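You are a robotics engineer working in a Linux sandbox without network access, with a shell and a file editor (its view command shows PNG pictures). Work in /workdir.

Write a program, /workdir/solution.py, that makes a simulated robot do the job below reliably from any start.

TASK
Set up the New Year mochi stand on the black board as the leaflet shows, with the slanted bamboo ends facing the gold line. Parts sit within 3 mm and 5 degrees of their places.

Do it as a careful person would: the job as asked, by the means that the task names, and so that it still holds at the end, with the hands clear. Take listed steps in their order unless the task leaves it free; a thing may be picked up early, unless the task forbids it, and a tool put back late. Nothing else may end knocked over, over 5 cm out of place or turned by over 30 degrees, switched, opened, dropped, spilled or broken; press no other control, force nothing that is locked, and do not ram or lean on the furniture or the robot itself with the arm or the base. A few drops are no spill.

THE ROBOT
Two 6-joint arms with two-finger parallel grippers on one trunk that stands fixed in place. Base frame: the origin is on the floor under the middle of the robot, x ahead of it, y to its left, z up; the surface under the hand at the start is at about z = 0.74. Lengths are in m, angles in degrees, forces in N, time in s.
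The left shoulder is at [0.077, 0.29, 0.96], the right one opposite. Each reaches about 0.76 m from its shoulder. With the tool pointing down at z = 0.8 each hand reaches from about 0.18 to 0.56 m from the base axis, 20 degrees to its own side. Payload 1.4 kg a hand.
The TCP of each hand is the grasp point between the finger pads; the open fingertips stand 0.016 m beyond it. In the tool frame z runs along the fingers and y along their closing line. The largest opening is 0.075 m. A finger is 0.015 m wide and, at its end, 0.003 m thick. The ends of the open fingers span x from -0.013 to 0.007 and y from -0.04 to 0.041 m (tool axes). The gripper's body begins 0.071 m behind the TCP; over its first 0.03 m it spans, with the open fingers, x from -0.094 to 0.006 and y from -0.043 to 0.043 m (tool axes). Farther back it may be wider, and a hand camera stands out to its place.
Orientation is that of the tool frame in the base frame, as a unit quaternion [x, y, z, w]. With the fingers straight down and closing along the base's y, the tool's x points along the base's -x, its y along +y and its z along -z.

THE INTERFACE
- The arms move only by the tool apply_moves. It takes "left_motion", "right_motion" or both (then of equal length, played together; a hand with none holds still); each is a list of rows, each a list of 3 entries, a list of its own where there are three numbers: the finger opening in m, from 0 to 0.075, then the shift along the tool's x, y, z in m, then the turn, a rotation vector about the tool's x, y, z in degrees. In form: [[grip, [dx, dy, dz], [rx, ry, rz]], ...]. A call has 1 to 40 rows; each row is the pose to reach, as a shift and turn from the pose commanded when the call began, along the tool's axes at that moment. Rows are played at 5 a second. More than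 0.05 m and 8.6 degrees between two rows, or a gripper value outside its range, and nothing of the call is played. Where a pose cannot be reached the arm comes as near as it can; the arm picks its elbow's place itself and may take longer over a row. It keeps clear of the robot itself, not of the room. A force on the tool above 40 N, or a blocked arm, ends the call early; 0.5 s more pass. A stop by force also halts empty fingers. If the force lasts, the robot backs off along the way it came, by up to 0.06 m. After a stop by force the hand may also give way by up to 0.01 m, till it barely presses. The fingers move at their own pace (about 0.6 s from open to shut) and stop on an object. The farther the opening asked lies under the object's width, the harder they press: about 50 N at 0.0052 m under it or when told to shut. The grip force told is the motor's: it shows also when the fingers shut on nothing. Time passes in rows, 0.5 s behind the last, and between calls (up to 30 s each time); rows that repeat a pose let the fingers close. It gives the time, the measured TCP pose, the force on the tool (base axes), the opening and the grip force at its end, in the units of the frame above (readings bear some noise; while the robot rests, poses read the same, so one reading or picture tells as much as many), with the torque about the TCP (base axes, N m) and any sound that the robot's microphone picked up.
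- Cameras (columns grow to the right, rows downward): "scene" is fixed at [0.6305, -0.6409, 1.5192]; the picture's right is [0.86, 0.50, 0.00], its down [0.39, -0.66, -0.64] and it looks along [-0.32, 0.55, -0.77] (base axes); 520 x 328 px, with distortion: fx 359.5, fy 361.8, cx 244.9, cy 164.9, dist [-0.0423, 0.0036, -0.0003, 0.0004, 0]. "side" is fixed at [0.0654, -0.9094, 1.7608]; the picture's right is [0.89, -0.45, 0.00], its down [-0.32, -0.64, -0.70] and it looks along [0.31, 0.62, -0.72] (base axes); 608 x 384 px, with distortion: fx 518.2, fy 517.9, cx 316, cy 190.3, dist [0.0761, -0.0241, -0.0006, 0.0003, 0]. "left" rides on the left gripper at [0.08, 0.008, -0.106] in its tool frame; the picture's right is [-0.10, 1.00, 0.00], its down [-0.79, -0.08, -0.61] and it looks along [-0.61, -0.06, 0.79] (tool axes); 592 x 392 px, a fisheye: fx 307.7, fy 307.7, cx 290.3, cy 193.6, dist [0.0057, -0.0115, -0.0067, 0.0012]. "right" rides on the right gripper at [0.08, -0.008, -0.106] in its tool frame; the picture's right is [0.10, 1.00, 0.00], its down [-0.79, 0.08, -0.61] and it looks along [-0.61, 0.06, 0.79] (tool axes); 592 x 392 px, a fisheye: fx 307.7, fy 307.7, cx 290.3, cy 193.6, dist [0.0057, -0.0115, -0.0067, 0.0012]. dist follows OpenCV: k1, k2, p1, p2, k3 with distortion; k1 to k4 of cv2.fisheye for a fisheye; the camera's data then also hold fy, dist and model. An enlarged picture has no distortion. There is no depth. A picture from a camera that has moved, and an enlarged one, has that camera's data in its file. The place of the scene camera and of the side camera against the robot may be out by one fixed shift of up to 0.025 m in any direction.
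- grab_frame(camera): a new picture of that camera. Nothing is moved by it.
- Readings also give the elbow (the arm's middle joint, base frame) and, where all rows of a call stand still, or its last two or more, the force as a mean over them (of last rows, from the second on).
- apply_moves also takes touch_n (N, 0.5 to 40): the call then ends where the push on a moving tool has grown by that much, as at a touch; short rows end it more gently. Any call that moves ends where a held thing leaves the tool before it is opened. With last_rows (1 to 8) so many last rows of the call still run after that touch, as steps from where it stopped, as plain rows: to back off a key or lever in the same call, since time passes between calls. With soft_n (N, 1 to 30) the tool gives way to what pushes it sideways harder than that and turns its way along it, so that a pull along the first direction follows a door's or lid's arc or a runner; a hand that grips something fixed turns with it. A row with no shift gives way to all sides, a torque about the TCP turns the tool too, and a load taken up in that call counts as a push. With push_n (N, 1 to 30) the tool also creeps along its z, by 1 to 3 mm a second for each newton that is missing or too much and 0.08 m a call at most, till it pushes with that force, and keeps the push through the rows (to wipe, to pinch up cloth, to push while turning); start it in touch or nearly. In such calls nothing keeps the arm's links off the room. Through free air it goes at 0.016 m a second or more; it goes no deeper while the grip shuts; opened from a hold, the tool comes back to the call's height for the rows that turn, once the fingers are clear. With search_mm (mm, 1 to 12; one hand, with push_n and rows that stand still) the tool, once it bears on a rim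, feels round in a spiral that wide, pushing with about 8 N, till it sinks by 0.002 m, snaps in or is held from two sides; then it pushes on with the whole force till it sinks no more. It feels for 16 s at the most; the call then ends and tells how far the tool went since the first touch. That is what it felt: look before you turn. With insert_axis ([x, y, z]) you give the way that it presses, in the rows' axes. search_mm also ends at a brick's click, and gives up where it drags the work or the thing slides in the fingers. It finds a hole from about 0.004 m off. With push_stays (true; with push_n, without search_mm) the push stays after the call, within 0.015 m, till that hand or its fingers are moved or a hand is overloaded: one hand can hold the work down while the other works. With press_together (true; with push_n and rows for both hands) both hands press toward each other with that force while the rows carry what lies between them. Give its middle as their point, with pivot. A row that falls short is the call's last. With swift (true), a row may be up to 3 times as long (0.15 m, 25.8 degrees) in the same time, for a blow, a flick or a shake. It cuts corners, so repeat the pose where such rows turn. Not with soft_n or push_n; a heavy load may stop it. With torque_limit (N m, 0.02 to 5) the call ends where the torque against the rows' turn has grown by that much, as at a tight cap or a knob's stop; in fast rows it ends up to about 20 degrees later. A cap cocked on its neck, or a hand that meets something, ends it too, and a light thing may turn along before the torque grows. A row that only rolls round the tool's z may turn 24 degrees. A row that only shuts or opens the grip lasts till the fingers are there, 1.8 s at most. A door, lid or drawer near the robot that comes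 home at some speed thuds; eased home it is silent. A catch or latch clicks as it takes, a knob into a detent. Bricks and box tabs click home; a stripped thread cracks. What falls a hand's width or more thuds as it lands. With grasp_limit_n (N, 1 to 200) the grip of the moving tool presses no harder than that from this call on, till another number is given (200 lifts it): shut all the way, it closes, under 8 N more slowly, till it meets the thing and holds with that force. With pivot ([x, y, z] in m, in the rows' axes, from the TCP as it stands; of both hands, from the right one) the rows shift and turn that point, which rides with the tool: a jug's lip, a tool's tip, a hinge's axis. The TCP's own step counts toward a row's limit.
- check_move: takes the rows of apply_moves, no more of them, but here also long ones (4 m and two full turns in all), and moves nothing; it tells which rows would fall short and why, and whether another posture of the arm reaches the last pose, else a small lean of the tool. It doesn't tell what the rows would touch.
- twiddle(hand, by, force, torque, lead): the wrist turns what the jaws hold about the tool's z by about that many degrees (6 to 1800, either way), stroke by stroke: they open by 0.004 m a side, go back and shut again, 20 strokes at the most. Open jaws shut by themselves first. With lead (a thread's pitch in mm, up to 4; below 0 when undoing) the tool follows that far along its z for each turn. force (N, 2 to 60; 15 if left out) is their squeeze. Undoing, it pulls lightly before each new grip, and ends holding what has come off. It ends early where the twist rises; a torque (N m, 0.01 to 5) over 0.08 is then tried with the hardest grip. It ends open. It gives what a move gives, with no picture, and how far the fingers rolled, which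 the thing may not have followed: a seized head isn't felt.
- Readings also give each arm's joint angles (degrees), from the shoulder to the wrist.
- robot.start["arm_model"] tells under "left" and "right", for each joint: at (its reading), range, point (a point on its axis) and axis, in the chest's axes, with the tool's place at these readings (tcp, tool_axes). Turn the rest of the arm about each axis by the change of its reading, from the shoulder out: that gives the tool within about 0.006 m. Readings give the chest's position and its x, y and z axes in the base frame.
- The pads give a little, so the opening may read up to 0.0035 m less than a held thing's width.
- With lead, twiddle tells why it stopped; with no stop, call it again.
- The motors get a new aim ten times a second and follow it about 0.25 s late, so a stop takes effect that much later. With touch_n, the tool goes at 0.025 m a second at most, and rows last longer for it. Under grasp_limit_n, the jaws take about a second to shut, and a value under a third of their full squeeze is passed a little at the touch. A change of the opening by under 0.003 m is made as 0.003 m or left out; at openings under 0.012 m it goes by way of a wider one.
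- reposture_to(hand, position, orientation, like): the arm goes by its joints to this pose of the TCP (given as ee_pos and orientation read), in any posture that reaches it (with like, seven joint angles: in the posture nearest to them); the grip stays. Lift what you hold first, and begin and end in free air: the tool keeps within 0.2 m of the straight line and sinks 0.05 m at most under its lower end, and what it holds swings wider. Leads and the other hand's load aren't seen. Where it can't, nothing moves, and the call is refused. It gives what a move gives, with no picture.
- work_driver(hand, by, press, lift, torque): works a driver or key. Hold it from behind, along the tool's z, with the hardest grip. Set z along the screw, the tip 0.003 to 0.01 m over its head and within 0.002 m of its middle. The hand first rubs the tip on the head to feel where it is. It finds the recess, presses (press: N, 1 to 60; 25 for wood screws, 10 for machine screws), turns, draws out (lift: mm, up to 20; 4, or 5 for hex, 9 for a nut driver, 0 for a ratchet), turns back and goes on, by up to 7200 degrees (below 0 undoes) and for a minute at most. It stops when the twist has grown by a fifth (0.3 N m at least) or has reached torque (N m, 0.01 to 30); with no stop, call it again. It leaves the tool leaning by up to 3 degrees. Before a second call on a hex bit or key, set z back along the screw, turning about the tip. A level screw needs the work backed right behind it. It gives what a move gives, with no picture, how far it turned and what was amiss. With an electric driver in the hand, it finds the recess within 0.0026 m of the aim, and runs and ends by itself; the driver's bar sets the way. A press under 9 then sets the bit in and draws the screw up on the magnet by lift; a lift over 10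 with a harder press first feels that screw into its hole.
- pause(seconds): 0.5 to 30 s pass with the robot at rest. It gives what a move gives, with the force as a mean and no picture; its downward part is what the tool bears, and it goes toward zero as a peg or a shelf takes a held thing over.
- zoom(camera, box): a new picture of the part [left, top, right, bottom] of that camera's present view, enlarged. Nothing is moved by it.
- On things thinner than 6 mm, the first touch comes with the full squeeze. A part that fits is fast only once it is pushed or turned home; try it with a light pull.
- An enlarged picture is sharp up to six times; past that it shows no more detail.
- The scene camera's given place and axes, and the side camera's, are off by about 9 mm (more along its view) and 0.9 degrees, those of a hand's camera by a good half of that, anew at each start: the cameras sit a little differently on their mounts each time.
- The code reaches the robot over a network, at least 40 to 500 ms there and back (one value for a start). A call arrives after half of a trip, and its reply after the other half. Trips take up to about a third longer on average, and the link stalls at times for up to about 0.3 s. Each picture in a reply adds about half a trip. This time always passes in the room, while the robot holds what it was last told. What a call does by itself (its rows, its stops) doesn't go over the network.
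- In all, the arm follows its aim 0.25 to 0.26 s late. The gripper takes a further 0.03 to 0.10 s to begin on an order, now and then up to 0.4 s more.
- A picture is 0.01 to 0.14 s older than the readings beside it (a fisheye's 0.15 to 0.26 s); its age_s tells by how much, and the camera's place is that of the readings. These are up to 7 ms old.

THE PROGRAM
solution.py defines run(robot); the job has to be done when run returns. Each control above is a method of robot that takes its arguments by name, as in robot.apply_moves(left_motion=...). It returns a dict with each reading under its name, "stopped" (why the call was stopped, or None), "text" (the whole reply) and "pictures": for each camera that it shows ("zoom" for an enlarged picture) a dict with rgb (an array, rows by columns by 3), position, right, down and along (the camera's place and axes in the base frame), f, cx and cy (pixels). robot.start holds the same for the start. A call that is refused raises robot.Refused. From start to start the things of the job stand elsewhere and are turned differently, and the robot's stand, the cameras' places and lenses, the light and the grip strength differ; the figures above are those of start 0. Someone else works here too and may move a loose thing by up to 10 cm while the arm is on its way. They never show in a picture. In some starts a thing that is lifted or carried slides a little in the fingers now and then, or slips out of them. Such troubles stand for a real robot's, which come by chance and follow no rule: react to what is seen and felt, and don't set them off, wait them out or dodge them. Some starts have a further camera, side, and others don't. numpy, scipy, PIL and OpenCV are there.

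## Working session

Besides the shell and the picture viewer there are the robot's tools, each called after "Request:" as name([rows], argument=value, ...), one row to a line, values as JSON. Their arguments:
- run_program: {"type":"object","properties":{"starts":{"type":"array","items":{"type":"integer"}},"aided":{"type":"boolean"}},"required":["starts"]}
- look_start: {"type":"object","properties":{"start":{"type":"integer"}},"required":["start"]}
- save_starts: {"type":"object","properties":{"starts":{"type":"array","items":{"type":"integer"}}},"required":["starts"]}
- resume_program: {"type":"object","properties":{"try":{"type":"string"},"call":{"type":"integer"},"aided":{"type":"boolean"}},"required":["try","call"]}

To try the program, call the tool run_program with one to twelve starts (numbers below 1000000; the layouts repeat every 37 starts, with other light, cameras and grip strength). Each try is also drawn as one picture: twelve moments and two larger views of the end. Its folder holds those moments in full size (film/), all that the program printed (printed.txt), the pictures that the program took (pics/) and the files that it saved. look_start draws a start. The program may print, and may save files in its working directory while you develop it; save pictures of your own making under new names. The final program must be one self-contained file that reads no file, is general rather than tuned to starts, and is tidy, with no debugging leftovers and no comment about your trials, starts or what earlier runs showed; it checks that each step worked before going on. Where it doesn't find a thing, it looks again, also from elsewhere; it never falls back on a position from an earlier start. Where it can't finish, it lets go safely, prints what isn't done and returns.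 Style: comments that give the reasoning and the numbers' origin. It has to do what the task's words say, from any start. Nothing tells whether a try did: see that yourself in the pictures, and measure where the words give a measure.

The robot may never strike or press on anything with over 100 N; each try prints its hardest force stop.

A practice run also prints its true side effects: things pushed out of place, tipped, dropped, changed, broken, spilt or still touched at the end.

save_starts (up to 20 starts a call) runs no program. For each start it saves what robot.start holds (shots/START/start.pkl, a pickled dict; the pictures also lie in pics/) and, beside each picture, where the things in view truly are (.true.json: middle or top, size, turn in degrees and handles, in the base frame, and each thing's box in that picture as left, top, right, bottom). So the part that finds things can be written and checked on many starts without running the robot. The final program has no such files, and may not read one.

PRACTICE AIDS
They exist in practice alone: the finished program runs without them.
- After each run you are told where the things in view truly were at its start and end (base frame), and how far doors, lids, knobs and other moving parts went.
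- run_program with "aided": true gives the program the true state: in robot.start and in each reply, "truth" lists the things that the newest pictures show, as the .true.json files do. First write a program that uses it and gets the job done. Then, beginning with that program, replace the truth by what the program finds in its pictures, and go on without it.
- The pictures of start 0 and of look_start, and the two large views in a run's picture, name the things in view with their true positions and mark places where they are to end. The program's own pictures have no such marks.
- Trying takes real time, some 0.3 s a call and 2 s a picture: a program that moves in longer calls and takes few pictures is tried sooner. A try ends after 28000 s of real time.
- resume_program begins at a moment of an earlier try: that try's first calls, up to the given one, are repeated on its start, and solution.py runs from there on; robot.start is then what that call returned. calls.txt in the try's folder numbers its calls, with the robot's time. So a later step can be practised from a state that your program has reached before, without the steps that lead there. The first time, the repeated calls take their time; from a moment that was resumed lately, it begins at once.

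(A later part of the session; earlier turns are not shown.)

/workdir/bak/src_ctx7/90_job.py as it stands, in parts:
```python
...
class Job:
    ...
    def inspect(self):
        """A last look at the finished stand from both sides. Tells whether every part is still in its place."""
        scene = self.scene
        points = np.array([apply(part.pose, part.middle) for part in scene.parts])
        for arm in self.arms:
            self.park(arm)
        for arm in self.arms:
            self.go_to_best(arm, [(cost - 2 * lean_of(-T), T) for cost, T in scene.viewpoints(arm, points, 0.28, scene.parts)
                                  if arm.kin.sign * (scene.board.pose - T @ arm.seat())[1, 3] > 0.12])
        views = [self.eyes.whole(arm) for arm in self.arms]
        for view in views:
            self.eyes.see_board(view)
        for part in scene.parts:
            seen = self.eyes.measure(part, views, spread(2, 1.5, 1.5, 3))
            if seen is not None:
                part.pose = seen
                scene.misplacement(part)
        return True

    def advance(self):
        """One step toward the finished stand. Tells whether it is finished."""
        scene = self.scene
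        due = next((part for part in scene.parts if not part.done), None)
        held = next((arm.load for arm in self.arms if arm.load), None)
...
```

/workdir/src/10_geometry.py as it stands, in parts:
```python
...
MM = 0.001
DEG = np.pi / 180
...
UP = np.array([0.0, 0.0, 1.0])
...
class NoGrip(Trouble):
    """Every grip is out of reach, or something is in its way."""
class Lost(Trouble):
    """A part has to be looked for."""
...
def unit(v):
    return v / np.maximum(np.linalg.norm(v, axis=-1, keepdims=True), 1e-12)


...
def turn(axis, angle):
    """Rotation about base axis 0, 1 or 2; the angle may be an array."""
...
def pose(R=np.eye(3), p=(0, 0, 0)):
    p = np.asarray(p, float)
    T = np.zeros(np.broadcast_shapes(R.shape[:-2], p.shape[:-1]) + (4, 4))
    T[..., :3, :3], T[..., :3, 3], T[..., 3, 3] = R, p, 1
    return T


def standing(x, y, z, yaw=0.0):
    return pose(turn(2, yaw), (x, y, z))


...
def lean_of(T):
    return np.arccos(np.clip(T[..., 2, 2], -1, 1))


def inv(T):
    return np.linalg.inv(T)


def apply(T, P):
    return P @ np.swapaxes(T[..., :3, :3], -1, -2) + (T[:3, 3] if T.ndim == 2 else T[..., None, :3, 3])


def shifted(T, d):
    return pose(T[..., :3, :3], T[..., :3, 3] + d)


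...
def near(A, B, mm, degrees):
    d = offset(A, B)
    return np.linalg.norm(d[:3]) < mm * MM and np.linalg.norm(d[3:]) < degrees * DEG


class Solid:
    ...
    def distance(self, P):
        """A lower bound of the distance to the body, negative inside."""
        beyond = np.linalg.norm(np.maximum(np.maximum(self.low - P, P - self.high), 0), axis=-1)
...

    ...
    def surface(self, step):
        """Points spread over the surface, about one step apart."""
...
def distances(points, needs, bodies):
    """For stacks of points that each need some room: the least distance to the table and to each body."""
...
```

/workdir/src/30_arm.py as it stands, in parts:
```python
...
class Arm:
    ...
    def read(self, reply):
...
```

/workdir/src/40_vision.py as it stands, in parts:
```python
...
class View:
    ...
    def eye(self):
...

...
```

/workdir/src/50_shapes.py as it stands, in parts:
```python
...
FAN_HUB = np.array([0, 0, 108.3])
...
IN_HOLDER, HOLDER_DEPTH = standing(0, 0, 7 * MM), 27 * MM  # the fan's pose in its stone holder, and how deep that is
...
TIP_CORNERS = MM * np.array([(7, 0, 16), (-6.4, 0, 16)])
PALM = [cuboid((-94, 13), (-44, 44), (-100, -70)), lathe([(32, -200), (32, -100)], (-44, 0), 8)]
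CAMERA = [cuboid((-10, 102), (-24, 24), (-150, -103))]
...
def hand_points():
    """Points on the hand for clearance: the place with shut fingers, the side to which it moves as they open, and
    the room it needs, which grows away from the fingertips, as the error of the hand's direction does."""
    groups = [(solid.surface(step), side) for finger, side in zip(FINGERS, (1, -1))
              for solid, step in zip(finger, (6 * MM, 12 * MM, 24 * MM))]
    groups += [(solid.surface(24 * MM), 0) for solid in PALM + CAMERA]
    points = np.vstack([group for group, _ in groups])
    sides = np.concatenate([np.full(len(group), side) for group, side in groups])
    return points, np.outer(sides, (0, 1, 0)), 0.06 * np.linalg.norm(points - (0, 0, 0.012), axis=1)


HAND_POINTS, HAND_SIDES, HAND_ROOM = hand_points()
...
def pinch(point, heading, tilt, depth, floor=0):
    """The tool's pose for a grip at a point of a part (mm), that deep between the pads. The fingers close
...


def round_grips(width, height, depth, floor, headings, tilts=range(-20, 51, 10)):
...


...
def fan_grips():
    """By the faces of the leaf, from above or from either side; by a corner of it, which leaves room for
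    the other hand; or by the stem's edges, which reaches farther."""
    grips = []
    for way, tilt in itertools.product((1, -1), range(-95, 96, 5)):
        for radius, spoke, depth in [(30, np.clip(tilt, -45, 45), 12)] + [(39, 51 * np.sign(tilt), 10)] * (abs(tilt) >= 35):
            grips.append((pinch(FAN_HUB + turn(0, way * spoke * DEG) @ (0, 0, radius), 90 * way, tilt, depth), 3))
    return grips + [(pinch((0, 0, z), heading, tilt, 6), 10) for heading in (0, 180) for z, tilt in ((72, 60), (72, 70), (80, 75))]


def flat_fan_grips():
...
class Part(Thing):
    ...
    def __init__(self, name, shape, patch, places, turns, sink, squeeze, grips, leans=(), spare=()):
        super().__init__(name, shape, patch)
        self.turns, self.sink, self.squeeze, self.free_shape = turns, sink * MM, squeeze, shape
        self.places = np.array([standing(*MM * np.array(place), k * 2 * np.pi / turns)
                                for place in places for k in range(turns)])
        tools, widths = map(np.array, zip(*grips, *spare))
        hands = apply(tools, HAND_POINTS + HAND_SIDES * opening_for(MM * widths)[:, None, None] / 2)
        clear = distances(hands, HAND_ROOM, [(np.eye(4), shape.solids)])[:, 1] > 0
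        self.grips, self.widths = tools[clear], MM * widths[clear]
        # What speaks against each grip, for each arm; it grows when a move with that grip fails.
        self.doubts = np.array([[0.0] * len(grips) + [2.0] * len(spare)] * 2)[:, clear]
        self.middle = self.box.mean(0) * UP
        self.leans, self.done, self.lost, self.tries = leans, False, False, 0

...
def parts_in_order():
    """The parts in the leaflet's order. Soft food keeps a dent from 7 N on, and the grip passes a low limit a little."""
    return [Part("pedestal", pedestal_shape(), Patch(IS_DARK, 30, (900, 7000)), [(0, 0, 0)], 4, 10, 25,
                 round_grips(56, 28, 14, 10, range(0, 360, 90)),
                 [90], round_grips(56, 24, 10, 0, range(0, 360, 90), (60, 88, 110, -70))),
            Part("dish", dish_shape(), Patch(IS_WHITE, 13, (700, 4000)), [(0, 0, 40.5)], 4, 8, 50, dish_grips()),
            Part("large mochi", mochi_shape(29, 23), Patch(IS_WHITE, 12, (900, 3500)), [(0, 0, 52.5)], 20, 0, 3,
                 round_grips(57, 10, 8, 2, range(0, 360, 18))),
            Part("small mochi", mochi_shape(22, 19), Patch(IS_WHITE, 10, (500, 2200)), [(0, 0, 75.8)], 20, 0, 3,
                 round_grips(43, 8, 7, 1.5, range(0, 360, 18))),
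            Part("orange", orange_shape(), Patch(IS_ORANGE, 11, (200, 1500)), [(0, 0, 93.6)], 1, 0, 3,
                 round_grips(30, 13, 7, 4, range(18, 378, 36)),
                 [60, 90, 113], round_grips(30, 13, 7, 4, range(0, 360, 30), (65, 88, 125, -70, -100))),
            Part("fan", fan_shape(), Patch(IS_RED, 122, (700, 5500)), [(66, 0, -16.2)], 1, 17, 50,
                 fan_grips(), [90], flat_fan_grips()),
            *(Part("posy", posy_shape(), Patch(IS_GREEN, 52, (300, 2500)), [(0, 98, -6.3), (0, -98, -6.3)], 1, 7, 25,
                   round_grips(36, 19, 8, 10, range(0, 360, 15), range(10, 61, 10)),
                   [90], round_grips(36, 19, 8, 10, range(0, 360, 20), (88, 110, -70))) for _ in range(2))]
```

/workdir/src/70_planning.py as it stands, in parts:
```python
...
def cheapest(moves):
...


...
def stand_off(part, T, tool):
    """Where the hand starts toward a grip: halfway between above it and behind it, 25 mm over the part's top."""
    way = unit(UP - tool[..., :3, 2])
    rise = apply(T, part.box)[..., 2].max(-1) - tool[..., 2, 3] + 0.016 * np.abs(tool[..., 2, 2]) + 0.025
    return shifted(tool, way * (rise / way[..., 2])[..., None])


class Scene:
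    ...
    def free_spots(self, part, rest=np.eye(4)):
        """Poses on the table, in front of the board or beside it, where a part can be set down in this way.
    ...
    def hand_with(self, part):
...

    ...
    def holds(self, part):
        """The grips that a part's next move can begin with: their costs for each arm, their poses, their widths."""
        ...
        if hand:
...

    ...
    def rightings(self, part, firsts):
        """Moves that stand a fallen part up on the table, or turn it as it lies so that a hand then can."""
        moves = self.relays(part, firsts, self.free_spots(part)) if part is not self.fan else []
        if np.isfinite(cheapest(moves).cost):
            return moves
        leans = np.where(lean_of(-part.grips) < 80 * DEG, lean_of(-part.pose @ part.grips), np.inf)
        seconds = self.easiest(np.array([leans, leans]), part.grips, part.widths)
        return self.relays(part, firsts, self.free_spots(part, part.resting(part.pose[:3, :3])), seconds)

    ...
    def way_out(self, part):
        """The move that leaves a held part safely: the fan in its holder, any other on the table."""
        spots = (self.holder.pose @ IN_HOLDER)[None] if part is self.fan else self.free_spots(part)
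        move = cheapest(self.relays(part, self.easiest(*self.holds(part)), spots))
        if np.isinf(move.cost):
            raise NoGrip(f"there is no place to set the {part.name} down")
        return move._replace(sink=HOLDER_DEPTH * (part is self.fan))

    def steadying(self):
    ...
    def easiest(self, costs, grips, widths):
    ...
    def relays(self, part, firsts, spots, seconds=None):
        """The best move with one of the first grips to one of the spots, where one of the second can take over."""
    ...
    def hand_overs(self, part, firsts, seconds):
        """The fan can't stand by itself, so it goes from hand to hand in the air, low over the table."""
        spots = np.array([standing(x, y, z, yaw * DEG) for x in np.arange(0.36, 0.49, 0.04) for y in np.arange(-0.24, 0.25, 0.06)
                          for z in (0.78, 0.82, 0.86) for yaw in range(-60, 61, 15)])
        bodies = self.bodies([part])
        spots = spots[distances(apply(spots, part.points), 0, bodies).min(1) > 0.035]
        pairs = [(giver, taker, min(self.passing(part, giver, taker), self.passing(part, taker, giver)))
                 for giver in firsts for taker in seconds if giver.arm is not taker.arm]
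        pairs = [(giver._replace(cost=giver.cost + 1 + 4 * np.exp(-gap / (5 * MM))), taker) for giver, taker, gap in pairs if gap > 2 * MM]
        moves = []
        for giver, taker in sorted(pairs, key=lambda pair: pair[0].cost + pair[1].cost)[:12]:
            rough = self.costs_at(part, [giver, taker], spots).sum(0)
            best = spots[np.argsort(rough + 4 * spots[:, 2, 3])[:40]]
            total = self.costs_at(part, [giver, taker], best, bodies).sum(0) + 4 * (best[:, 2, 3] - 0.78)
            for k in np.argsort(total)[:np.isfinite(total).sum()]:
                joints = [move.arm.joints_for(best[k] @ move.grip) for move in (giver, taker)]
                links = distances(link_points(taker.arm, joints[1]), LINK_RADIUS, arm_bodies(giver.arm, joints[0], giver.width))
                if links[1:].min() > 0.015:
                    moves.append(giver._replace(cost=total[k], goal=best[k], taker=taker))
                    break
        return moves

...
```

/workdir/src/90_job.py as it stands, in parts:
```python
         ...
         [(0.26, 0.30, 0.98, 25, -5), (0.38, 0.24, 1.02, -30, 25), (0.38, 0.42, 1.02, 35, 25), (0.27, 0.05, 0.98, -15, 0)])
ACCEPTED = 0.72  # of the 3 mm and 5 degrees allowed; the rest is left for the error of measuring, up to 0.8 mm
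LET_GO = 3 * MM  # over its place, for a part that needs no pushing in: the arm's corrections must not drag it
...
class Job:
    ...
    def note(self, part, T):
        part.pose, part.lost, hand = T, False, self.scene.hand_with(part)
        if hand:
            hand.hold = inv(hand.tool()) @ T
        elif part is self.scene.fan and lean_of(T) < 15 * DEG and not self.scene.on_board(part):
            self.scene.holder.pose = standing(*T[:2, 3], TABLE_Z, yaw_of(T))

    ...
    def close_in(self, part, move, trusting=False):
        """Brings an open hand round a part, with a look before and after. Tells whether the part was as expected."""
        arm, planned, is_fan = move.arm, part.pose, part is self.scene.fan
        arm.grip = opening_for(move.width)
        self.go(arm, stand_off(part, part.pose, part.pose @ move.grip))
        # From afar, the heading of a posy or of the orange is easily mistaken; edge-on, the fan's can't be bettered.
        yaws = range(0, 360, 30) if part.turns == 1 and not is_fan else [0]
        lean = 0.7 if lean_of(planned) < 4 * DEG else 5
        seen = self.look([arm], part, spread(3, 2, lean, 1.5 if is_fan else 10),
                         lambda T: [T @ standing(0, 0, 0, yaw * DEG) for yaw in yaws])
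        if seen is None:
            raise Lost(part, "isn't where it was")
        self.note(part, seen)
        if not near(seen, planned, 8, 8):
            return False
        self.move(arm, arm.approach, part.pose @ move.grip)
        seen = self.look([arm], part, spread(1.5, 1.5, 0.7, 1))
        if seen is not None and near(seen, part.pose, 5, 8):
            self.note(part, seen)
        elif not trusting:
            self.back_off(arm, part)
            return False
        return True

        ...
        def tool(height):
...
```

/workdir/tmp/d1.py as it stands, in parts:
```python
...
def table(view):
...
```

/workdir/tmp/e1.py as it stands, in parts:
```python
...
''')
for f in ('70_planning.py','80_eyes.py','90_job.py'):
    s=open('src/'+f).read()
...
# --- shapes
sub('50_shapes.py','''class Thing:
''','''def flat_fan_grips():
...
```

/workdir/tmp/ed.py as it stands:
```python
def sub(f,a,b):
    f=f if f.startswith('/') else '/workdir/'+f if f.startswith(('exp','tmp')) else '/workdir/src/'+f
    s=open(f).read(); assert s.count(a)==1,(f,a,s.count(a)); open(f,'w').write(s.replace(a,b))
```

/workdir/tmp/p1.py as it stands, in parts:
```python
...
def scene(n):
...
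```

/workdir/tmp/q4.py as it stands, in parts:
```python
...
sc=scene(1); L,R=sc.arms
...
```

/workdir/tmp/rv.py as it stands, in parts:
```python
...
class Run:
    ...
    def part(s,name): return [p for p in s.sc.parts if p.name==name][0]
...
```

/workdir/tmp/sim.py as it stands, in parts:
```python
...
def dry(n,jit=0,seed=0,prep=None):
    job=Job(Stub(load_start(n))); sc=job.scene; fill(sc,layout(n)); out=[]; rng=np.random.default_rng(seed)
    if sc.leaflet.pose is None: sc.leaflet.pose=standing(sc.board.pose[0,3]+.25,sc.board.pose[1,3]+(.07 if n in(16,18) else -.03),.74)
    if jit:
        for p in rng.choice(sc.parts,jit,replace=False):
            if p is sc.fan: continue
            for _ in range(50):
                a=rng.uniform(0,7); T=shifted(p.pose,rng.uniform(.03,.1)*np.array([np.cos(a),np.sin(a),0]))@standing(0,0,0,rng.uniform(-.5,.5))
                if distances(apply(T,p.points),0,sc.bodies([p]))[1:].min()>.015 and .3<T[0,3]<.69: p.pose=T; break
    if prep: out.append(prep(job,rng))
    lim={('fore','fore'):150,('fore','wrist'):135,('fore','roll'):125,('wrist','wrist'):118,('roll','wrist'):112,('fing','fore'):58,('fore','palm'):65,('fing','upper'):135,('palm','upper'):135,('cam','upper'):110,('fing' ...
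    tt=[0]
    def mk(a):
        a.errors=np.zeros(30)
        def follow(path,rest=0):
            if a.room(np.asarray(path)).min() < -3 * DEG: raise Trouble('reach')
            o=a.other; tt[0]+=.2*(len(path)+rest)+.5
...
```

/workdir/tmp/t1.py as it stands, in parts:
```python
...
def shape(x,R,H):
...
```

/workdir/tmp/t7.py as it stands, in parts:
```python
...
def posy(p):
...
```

```bash
cd /workdir && cat > tmp/z5.py <<'E'
# sunk parts: in-hand error at the first look, number of tries
import re,sys,glob
for name in sys.argv[2:]:
  rows=[]
  for d in sorted(sum((glob.glob('runs/%s_start*'%r) for r in sys.argv[1].split(',')),[])):
    T=open(d+'/log.txt').read()
    for blk in T.split('PLAN ')[1:]:
        h=blk.split('\n')[0]
        if h.startswith(name) and '-22.0]' not in h and 'handover' not in h and 'SEATED' in blk+'SEATED'*('won' in blk):
            body=blk.split(' 0.0 -> ',1)[-1].split('SEATED')[0]
            m=[l for l in body.split('\n') if 'measure' in l and 'est-truth' in l]
            if m: rows.append((int(h.split('>')[1].split('/')[0]),d[5:].replace('_start',':'),m[0].split(' q')[1][:10],m[0].split('est-truth')[1],'tries',body.count('  approach'),'stirs',body.count('  stir')))
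  print(name); [print(*r) for r in sorted(rows)]
E
python3 tmp/z5.py 022,023 pedestal dish posy fan
```

```text
pedestal
10 023:0 0.93 n238   0.4 -0.1 z-0.0 yaw 0.7 lean 0.2/0 tries 1 stirs 0
19 022:3 0.77 n241   0.3 -0.3 z1.4 yaw -0.4 lean 0.9/1 tries 1 stirs 0
19 022:4 0.88 n236   1.1 0.3 z0.7 yaw -0.5 lean 0.3/1 tries 1 stirs 0
19 022:8 0.80 n237   0.7 0.5 z0.3 yaw 0.4 lean 0.2/1 tries 1 stirs 1
19 022:9 0.81 n236   0.7 0.0 z0.7 yaw -0.2 lean 0.8/1 tries 1 stirs 0
19 023:3 0.80 n239   0.4 0.3 z0.6 yaw -0.4 lean 0.6/0 tries 1 stirs 0
19 023:8 0.80 n237   0.8 0.7 z-0.2 yaw -0.3 lean 0.2/1 tries 1 stirs 1
19 023:9 0.88 n237   0.8 0.6 z0.2 yaw -0.1 lean 0.6/0 tries 1 stirs 0
25 022:7 0.84 n244   1.3 -0.7 z0.5 yaw 0.0 lean 0.7/0 tries 1 stirs 0
26 022:18 0.77 n244   0.3 -0.4 z0.6 yaw 0.5 lean 0.4/0 tries 1 stirs 0
29 022:2 0.89 n211   0.4 -0.5 z0.2 yaw 0.0 lean 0.7/1 tries 1 stirs 0
29 022:5 0.87 n211   0.3 -0.0 z0.4 yaw 0.2 lean 0.3/0 tries 1 stirs 0
29 023:16 0.84 n212   0.2 0.3 z0.8 yaw -0.3 lean 0.6/1 tries 1 stirs 0
29 023:18 0.87 n212   0.5 0.1 z0.7 yaw 0.3 lean 0.3/0 tries 2 stirs 1
29 023:2 0.88 n206   0.3 0.2 z0.4 yaw -0.4 lean 0.4/0 tries 1 stirs 0
29 023:5 0.86 n211   0.3 -0.1 z-0.1 yaw 0.2 lean 0.4/1 tries 1 stirs 0
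40 022:6 0.80 n197   0.9 0.1 z0.1 yaw 0.4 lean 0.3/0 tries 1 stirs 0
40 023:0 0.68 n177   0.5 1.1 z1.2 yaw 1.5 lean 0.5/1 tries 4 stirs 4
42 023:0 0.95 n134   -0.2 0.1 z4.0 yaw 1.7 lean 0.7/4 tries 4 stirs 4
dish
19 022:3 0.91 n395   -0.0 0.2 z0.7 yaw -0.3 lean 0.4/0 tries 1 stirs 0
19 022:6 0.96 n367   -0.5 0.3 z1.0 yaw -0.1 lean 0.1/0 tries 1 stirs 0
19 022:7 0.92 n373   1.3 -0.8 z2.3 yaw -0.3 lean 1.7/1 tries 1 stirs 0
19 022:9 0.91 n366   0.6 0.1 z1.4 yaw 0.6 lean 1.2/1 tries 1 stirs 0
19 023:0 0.89 n382   0.5 -0.4 z1.6 yaw 0.2 lean 1.1/1 tries 1 stirs 0
19 023:16 0.90 n369   -0.1 0.2 z1.6 yaw 0.0 lean 0.3/1 tries 1 stirs 0
19 023:3 0.91 n399   0.8 -0.3 z1.2 yaw -0.5 lean 0.7/0 tries 1 stirs 0
19 023:9 0.87 n382   1.0 0.3 z0.9 yaw -0.1 lean 0.7/0 tries 1 stirs 0
19 023:9 0.92 n364   1.3 0.4 z1.4 yaw -0.1 lean 0.8/0 tries 1 stirs 0
29 022:18 0.92 n356   -0.2 -0.1 z0.9 yaw -0.4 lean 0.5/1 tries 1 stirs 0
29 022:2 0.87 n367   0.1 -0.5 z1.6 yaw -0.4 lean 1.2/1 tries 1 stirs 0
29 022:4 0.89 n361   0.6 0.6 z1.2 yaw 0.4 lean 0.7/1 tries 1 stirs 0
29 022:8 0.86 n359   0.6 0.5 z2.2 yaw 0.1 lean 1.1/1 tries 1 stirs 0
29 023:18 0.95 n350   0.3 -0.0 z1.6 yaw -0.6 lean 0.9/1 tries 1 stirs 0
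29 023:2 0.88 n366   0.1 -0.4 z2.1 yaw -0.0 lean 1.4/1 tries 1 stirs 0
29 023:8 0.85 n367   1.0 0.2 z2.5 yaw 0.1 lean 1.2/1 tries 1 stirs 0
40 022:5 0.90 n336   0.4 -0.4 z2.2 yaw 0.1 lean 1.0/1 tries 2 stirs 1
40 023:5 0.91 n337   -0.0 0.3 z1.0 yaw 0.2 lean 0.7/1 tries 1 stirs 0
posy
29 023:0 0.82 n330   -1.6 0.0 z1.4 yaw 0.7 lean 0.6/1 tries 2 stirs 1
29 023:2 0.61 n310   -0.3 -0.6 z0.2 yaw 0.4 lean 0.9/1 tries 1 stirs 0
29 023:2 0.75 n224   0.4 -0.3 z0.9 yaw 2.8 lean 0.9/1 tries 1 stirs 0
29 023:8 0.62 n337   -0.1 -0.8 z0.7 yaw 1.0 lean 0.9/1 tries 1 stirs 0
40 023:0 0.81 n318   0.4 -1.7 z1.5 yaw 0.3 lean 0.6/1 tries 1 stirs 0
40 023:16 0.73 n375   -0.4 -0.7 z1.2 yaw 0.8 lean 0.6/1 tries 1 stirs 0
40 023:16 0.80 n256   -0.2 1.1 z0.4 yaw -0.9 lean 0.4/1 tries 1 stirs 0
40 023:18 0.71 n379   -0.7 -0.4 z1.0 yaw -0.4 lean 0.5/1 tries 1 stirs 0
40 023:18 0.75 n283   0.1 0.7 z1.0 yaw 0.2 lean 0.3/1 tries 1 stirs 0
40 023:3 0.67 n338   -0.9 -0.3 z1.5 yaw -1.1 lean 0.3/1 tries 1 stirs 1
40 023:3 0.69 n311   0.4 -0.4 z0.8 yaw -0.1 lean 1.1/2 tries 1 stirs 0
40 023:8 0.80 n209   0.3 1.2 z1.6 yaw -1.1 lean 2.5/2 tries 1 stirs 0
40 023:9 0.76 n368   -0.2 -0.7 z0.8 yaw -0.1 lean 0.0/1 tries 1 stirs 0
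40 023:9 0.78 n239   0.3 1.4 z1.0 yaw 0.2 lean 0.7/1 tries 1 stirs 0
fan
0 022:4 0.82 n357   4.5 -1.0 z2.9 yaw 0.1 lean 5.5/5 tries 1 stirs 0
25 022:8 0.90 n321   1.0 0.9 z2.8 yaw 0.3 lean 1.4/1 tries 1 stirs 0
25 023:8 0.90 n293   0.8 0.2 z5.8 yaw 0.1 lean 4.0/4 tries 1 stirs 0
40 022:3 0.95 n328   -0.8 0.8 z2.3 yaw 1.0 lean 0.4/0 tries 1 stirs 0
40 022:7 0.93 n318   1.1 0.9 z2.5 yaw 0.7 lean 1.4/2 tries 1 stirs 0
40 022:9 0.97 n309   1.5 -0.2 z0.6 yaw 0.0 lean 0.7/0 tries 2 stirs 1
40 023:0 0.88 n409   0.2 0.0 z1.5 yaw 1.0 lean 0.3/0 tries 1 stirs 1
40 023:16 0.97 n315   -0.3 0.8 z2.2 yaw -0.1 lean 0.3/1 tries 1 stirs 0
40 023:3 0.97 n333   -0.8 0.1 z2.2 yaw 1.0 lean 0.5/0 tries 1 stirs 1
40 023:9 0.96 n313   0.5 0.4 z1.5 yaw -0.0 lean 0.5/0 tries 1 stirs 0
45 023:16 0.97 n319   0.0 0.8 z1.1 yaw 0.0 lean 0.5/0 tries 1 stirs 0
60 022:2 0.92 n337   1.2 -0.3 z1.3 yaw -1.3 lean 1.3/1 tries 3 stirs 3
60 023:2 0.90 n335   0.8 1.2 z1.4 yaw -0.4 lean 1.0/1 tries 2 stirs 2
65 023:2 0.88 n351   1.2 1.0 z0.6 yaw -0.4 lean 0.2/0 tries 2 stirs 1
70 022:18 0.87 n287   -0.9 0.8 z1.4 yaw 2.4 lean 0.6/1 tries 1 stirs 0
70 023:18 0.95 n303   -0.9 0.3 z1.7 yaw 2.0 lean 0.3/0 tries 1 stirs 0
```

```bash
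cd /workdir && export PYTHONPATH=$PYTHONPATH:/workdir/tmp && python3 - <<'E'
from ed import sub
# pedestal: steep grips only
sub('50_shapes.py','''round_grips(56, 28, 14, 10, range(0, 360, 90)),
                 [90], round_grips(56, 24, 10, 0, range(0, 360, 90), (60, 88, 110, -70))),''','''round_grips(56, 28, 14, 10, range(0, 360, 90), range(-20, 31, 10)),  # leaning farther, the camera loses its rim
                 [90], round_grips(56, 24, 10, 0, range(0, 360, 90), (40, 50, 60, 88, 110, -70))),''')
# thin stalks against the palm
sub('50_shapes.py','[(solid.surface(24 * MM), 0) for solid in PALM + CAMERA]','[(solid.surface(16 * MM), 0) for solid in PALM + CAMERA]')
sub('50_shapes.py','''        clear = distances(hands, HAND_ROOM, [(np.eye(4), shape.solids)])[:, 1] > 0
''','''        clear = distances(hands, HAND_ROOM, [(np.eye(4), shape.solids)])[:, 1] > 0
        clear &= PALM[0].distance(apply(inv(tools), shape.corners)).min(1) > 8 * MM
''')
sub('70_planning.py','''    way = unit(UP - tool[..., :3, 2])
''','''    way = unit(UP - tool[..., :3, 2] - tool[..., :3, 1] * tool[..., 2:3, 1])  # in the plane between the fingers
''')
sub('70_planning.py','''    return shifted(tool, way * (rise / way[..., 2])[..., None])''','''    return shifted(tool, way * (rise / np.maximum(way[..., 2], 0.3))[..., None])''')
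sub('70_planning.py','''        """The fan can't stand by itself, so it goes from hand to hand in the air, low over the table."""
        spots = np.array([standing(x, y, z, yaw * DEG) for x in np.arange(0.36, 0.49, 0.04) for y in np.arange(-0.24, 0.25, 0.06)
                          for z in (0.78, 0.82, 0.86) for yaw in range(-60, 61, 15)])
''','''        """The fan can't stand by itself, so it goes from hand to hand in the air, low over the table.
        One that is picked up lying is passed leaning, as no hand gets low enough to hold it upright."""
        leans = (0, 25, 50) if not firsts or lean_of(-firsts[0].grip) > 65 * DEG else (0,)
        spots = np.array([standing(x, y, z, yaw * DEG) for x in np.arange(0.36, 0.49, 0.04) for y in np.arange(-0.24, 0.25, 0.06)
                          for z in (0.78, 0.82, 0.86) for yaw in range(-60, 61, 15)])
        spots = np.vstack([spots @ pose(p=FAN_HUB * MM) @ pose(turn(1, lean * DEG)) @ pose(p=-FAN_HUB * MM) for lean in leans])
''')
sub('70_planning.py','''        leans = np.where(lean_of(-part.grips) < 80 * DEG, lean_of(-part.pose @ part.grips), np.inf)
''','''        tilts = np.arctan2(-part.grips[:, 2, 0], -part.grips[:, 2, 2]) / DEG
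        leans = np.where((tilts > 0) & (tilts < (115 if part is self.fan else 55)), lean_of(-part.pose @ part.grips), np.inf)
''')
sub('70_planning.py','''        spots = (self.holder.pose @ IN_HOLDER)[None] if part is self.fan else self.free_spots(part)
        move = cheapest(self.relays(part, self.easiest(*self.holds(part)), spots))
        if np.isinf(move.cost):
            raise NoGrip(f"there is no place to set the {part.name} down")
        return move._replace(sink=HOLDER_DEPTH * (part is self.fan))
''','''        to_holder = part is self.fan and self.holder.pose is not None
        spots = (self.holder.pose @ IN_HOLDER)[None] if to_holder else self.free_spots(part)
        move = cheapest(self.relays(part, self.easiest(*self.holds(part)), spots))
        if np.isinf(move.cost):
            raise NoGrip(f"there is no place to set the {part.name} down")
        return move._replace(sink=HOLDER_DEPTH * to_holder)
''')
sub('50_shapes.py','''    grips = []
    for way, tilt in itertools.product((1, -1), (70, 88, 110, -70)):
        T = pinch((0, 0, 80), 90 - 90 * way, tilt, 0)
        down = np.array([way * np.sign(tilt), 0, 0])
        grips.append((shifted(T, down * (3 * MM - (apply(T, TIP_CORNERS) @ down).max())), 10))
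    return grips
''','''    tools = [pinch((0, 0, z), 180 * (tilt < 0), tilt, 0) for z in (60, 80) for tilt in (70, 88, 110, -70, -88)]
    return [(shifted(T, (3 * MM - apply(T, TIP_CORNERS)[:, 0].max(), 0, 0)), 10) for T in tools]
''')
sub('90_job.py','''        part.pose, part.lost, hand = T, False, self.scene.hand_with(part)
''','''        if part is self.scene.fan and T[2, 0] > 0.9:  # its faces look alike, so the upper one is taken for its front
            T = T @ standing(0, 0, 0, np.pi)
        part.pose, part.lost, hand = T, False, self.scene.hand_with(part)
''')
sub('90_job.py','''        if seen is None:
            raise Lost(part, "isn't where it was")
        self.note(part, seen)
        if not near(seen, planned, 8, 8):
            return False
''','''        if seen is not None:
            self.note(part, seen)
        elif self.scene.hand_with(part):  # seen a moment ago; edge-on, it may not stand out
            trusting = True
        else:
            raise Lost(part, "isn't where it was")
        if not near(part.pose, planned, 8, 8):
            return False
''')
sub('90_job.py','ACCEPTED = 0.72  # of the 3 mm and 5 degrees allowed; the rest is left for the error of measuring, up to 0.8 mm','ACCEPTED = 0.67  # of the 3 mm and 5 degrees allowed; the rest is left for the error of measuring, up to 1 mm')
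sub('tmp/fall.py','            p.pose=T; break','            job.note(p,T); break')
sub('tmp/sim.py',"    if jit:\n","    if sc.holder.pose is None: job.note(sc.fan,sc.fan.pose)\n    if jit:\n")
E
cat > tmp/fs.sh <<'E'
grep -v "^   RESULT" $1 | sed -E 's/ \| not in its place: (fan, )?(posy(, posy)?)? NOT DONE//; s/(TROUBLE [^|]*\| )\1+/\1…/g' | cut -c1-${2:-200}; grep RESULT $1 | awk '{print $2,$4}' | sort | uniq -c
E
(timeout 500 python3 tmp/fall.py 5 0 10 > tmp/fa.txt 2>&1 & timeout 500 python3 tmp/fall.py 5 10 20 > tmp/fb.txt 2>&1; wait); cat tmp/fa.txt tmp/fb.txt > tmp/fall.txt; sh tmp/fs.sh tmp/fall.txt
```

```text
0 0 6s/66s fan (0.47 -0.39 0.74) axis 76 lean 90 board (0.45 -0.10) | fanHr 4.6 | face 0.46 | fanl 0.3 | face 0.90
1 1 5s/75s fan (0.45 -0.08 0.74) axis -19 lean 90 board (0.50 0.06) | fanHr 5.7 | face 0.45 | fanl 0.5 | tight | face 0.76
2 2 6s/71s fan (0.51 -0.23 0.74) axis -45 lean 90 board (0.50 -0.04) | fanHr 5.7 | face 0.34 | fanl 0.4 | tight | face 0.82
3 3 5s/66s fan (0.35 -0.23 0.74) axis 9 lean 90 board (0.45 0.01) | fanHr 4.4 | face 0.65 | fanl 0.2 | face 0.82
4 4 14s/0s fan (0.41 -0.39 0.74) axis 56 lean 90 board (0.45 -0.10) | TROUBLE no grip takes the fan toward its place | …not in its place: fan, posy, posy | not finished: no grip takes the fan toward i
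5 5 5s/67s fan (0.54 -0.23 0.74) axis -14 lean 90 board (0.55 -0.10) | fanHr 7.2 | face 0.29 | fanl 1.0 | tight | face 0.89
6 6 12s/0s fan (0.52 -0.24 0.74) axis 61 lean 90 board (0.50 0.06) | TROUBLE no grip takes the fan toward its place | …not in its place: fan, posy, posy | not finished: no grip takes the fan toward it
7 7 4s/66s fan (0.48 -0.42 0.74) axis 81 lean 90 board (0.45 -0.04) | fanHr 4.4 | face 0.48 | fanl 0.2 | face 0.82
8 8 14s/0s fan (0.57 -0.35 0.74) axis 138 lean 90 board (0.45 -0.10) | TROUBLE no grip takes the fan toward its place | …not in its place: fan, posy, posy | not finished: no grip takes the fan toward 
9 9 11s/0s fan (0.53 -0.00 0.76) axis -117 lean 90 board (0.45 -0.04) | TROUBLE no grip takes the fan toward its place | …not in its place: fan, posy, posy | not finished: no grip takes the fan toward
10 10 4s/72s fan (0.60 -0.13 0.74) axis -111 lean 90 board (0.45 -0.04) | fanHr 4.7 | face 0.65 | fanl 0.2 | tight | face 0.82
11 11 5s/74s fan (0.54 -0.24 0.74) axis 34 lean 90 board (0.50 0.01) | fanHr 5.0 | face 0.34 | fanl 0.4 | tight | face 0.90
12 12 10s/0s fan (0.66 -0.21 0.74) axis 132 lean 90 board (0.50 0.06) | TROUBLE no grip takes the fan toward its place | …not in its place: fan, posy, posy | not finished: no grip takes the fan toward
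13 13 15s/0s fan (0.68 -0.24 0.74) axis 177 lean 90 board (0.45 -0.04) | TROUBLE no grip takes the fan toward its place | …not in its place: fan, posy, posy | not finished: no grip takes the fan towar
14 14 15s/0s fan (0.65 -0.28 0.74) axis 175 lean 90 board (0.45 -0.04) | TROUBLE no grip takes the fan toward its place | …not in its place: fan, posy, posy | not finished: no grip takes the fan towar
15 15 7s/0s fan (0.63 -0.42 0.74) axis 132 lean 90 board (0.55 -0.10) | TROUBLE no grip takes the fan toward its place | …not in its place: fan, posy, posy | not finished: no grip takes the fan toward
16 16 13s/0s fan (0.51 -0.01 0.76) axis -109 lean 90 board (0.45 -0.04) | TROUBLE no grip takes the fan toward its place | …not in its place: fan, posy, posy | not finished: no grip takes the fan towa
17 17 9s/0s fan (0.70 -0.35 0.74) axis 153 lean 90 board (0.50 0.01) | TROUBLE no grip takes the fan toward its place | …not in its place: fan, posy, posy | not finished: no grip takes the fan toward 
18 18 8s/0s fan (0.51 -0.28 0.74) axis 65 lean 90 board (0.50 0.01) | TROUBLE no grip takes the fan toward its place | …not in its place: fan, posy, posy | not finished: no grip takes the fan toward i
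19 19 9s/0s fan (0.54 0.02 0.74) axis -94 lean 90 board (0.45 0.10) | TROUBLE no grip takes the fan toward its place | …not in its place: fan, posy, posy | not finished: no grip takes the fan toward i
     12 5 False
      8 5 True
```

```bash
cd /workdir; ls; wc -l src/*.py; ls tmp | head -100; cp -r src bak/src_ctx9
```

```text
bak
build.py
dev.py
exp
mont.py
pics
plot.py
runs
shots
solution.py
src
start0
tmp
tune.py
   183 src/10_geometry.py
    75 src/20_kinematics.py
   205 src/30_arm.py
   262 src/40_vision.py
   267 src/50_shapes.py
    44 src/60_calibration.py
   351 src/70_planning.py
   165 src/80_eyes.py
   467 src/90_job.py
  2019 total
X.pkl
a.png
a.txt
b.png
b.txt
bfit.py
cal.pkl
cal1.pkl
cal1.py
cal11.pkl
cal13.pkl
cal14.pkl
cal16.pkl
cal19.pkl
cal2.py
cal3.pkl
cal3.py
cal4.pkl
cal5.pkl
cal6.pkl
cal7.pkl
cal8.pkl
ch.pkl
checks.pkl
d1.py
d2.py
d3.py
d4.py
d5.py
d6.py
e1.py
e2.py
e3.py
e4.py
e5.py
e6.py
e7.py
ed.py
err2.pkl
f1.py
f2.py
f3.py
f4.py
fa.txt
fall.py
fall.txt
fb.txt
fr.py
fs.sh
g.py
g1.py
lay.py
m1.py
m2.py
m3.py
m4.py
m5.py
moves.pkl
n1.py
n2.py
n3.py
n4.py
n5.py
n6.py
n7.py
n7_021_start0.pkl
n7_021_start5.pkl
n8.py
n8_021_start0.pkl
n8_021_start5.pkl
n8b.py
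o1
o1.txt
o2
o2.txt
o3.py
o4.py
p1.py
p2.py
p3.py
p4.py
pa.txt
parts.py
pb.txt
q1.py
q10.py
q11.py
q2.py
q3.py
q4.py
q5.py
q6.py
q7.py
q8.py
q9.py
r.py
r1.py
rv.py
s.png
s1.png
```

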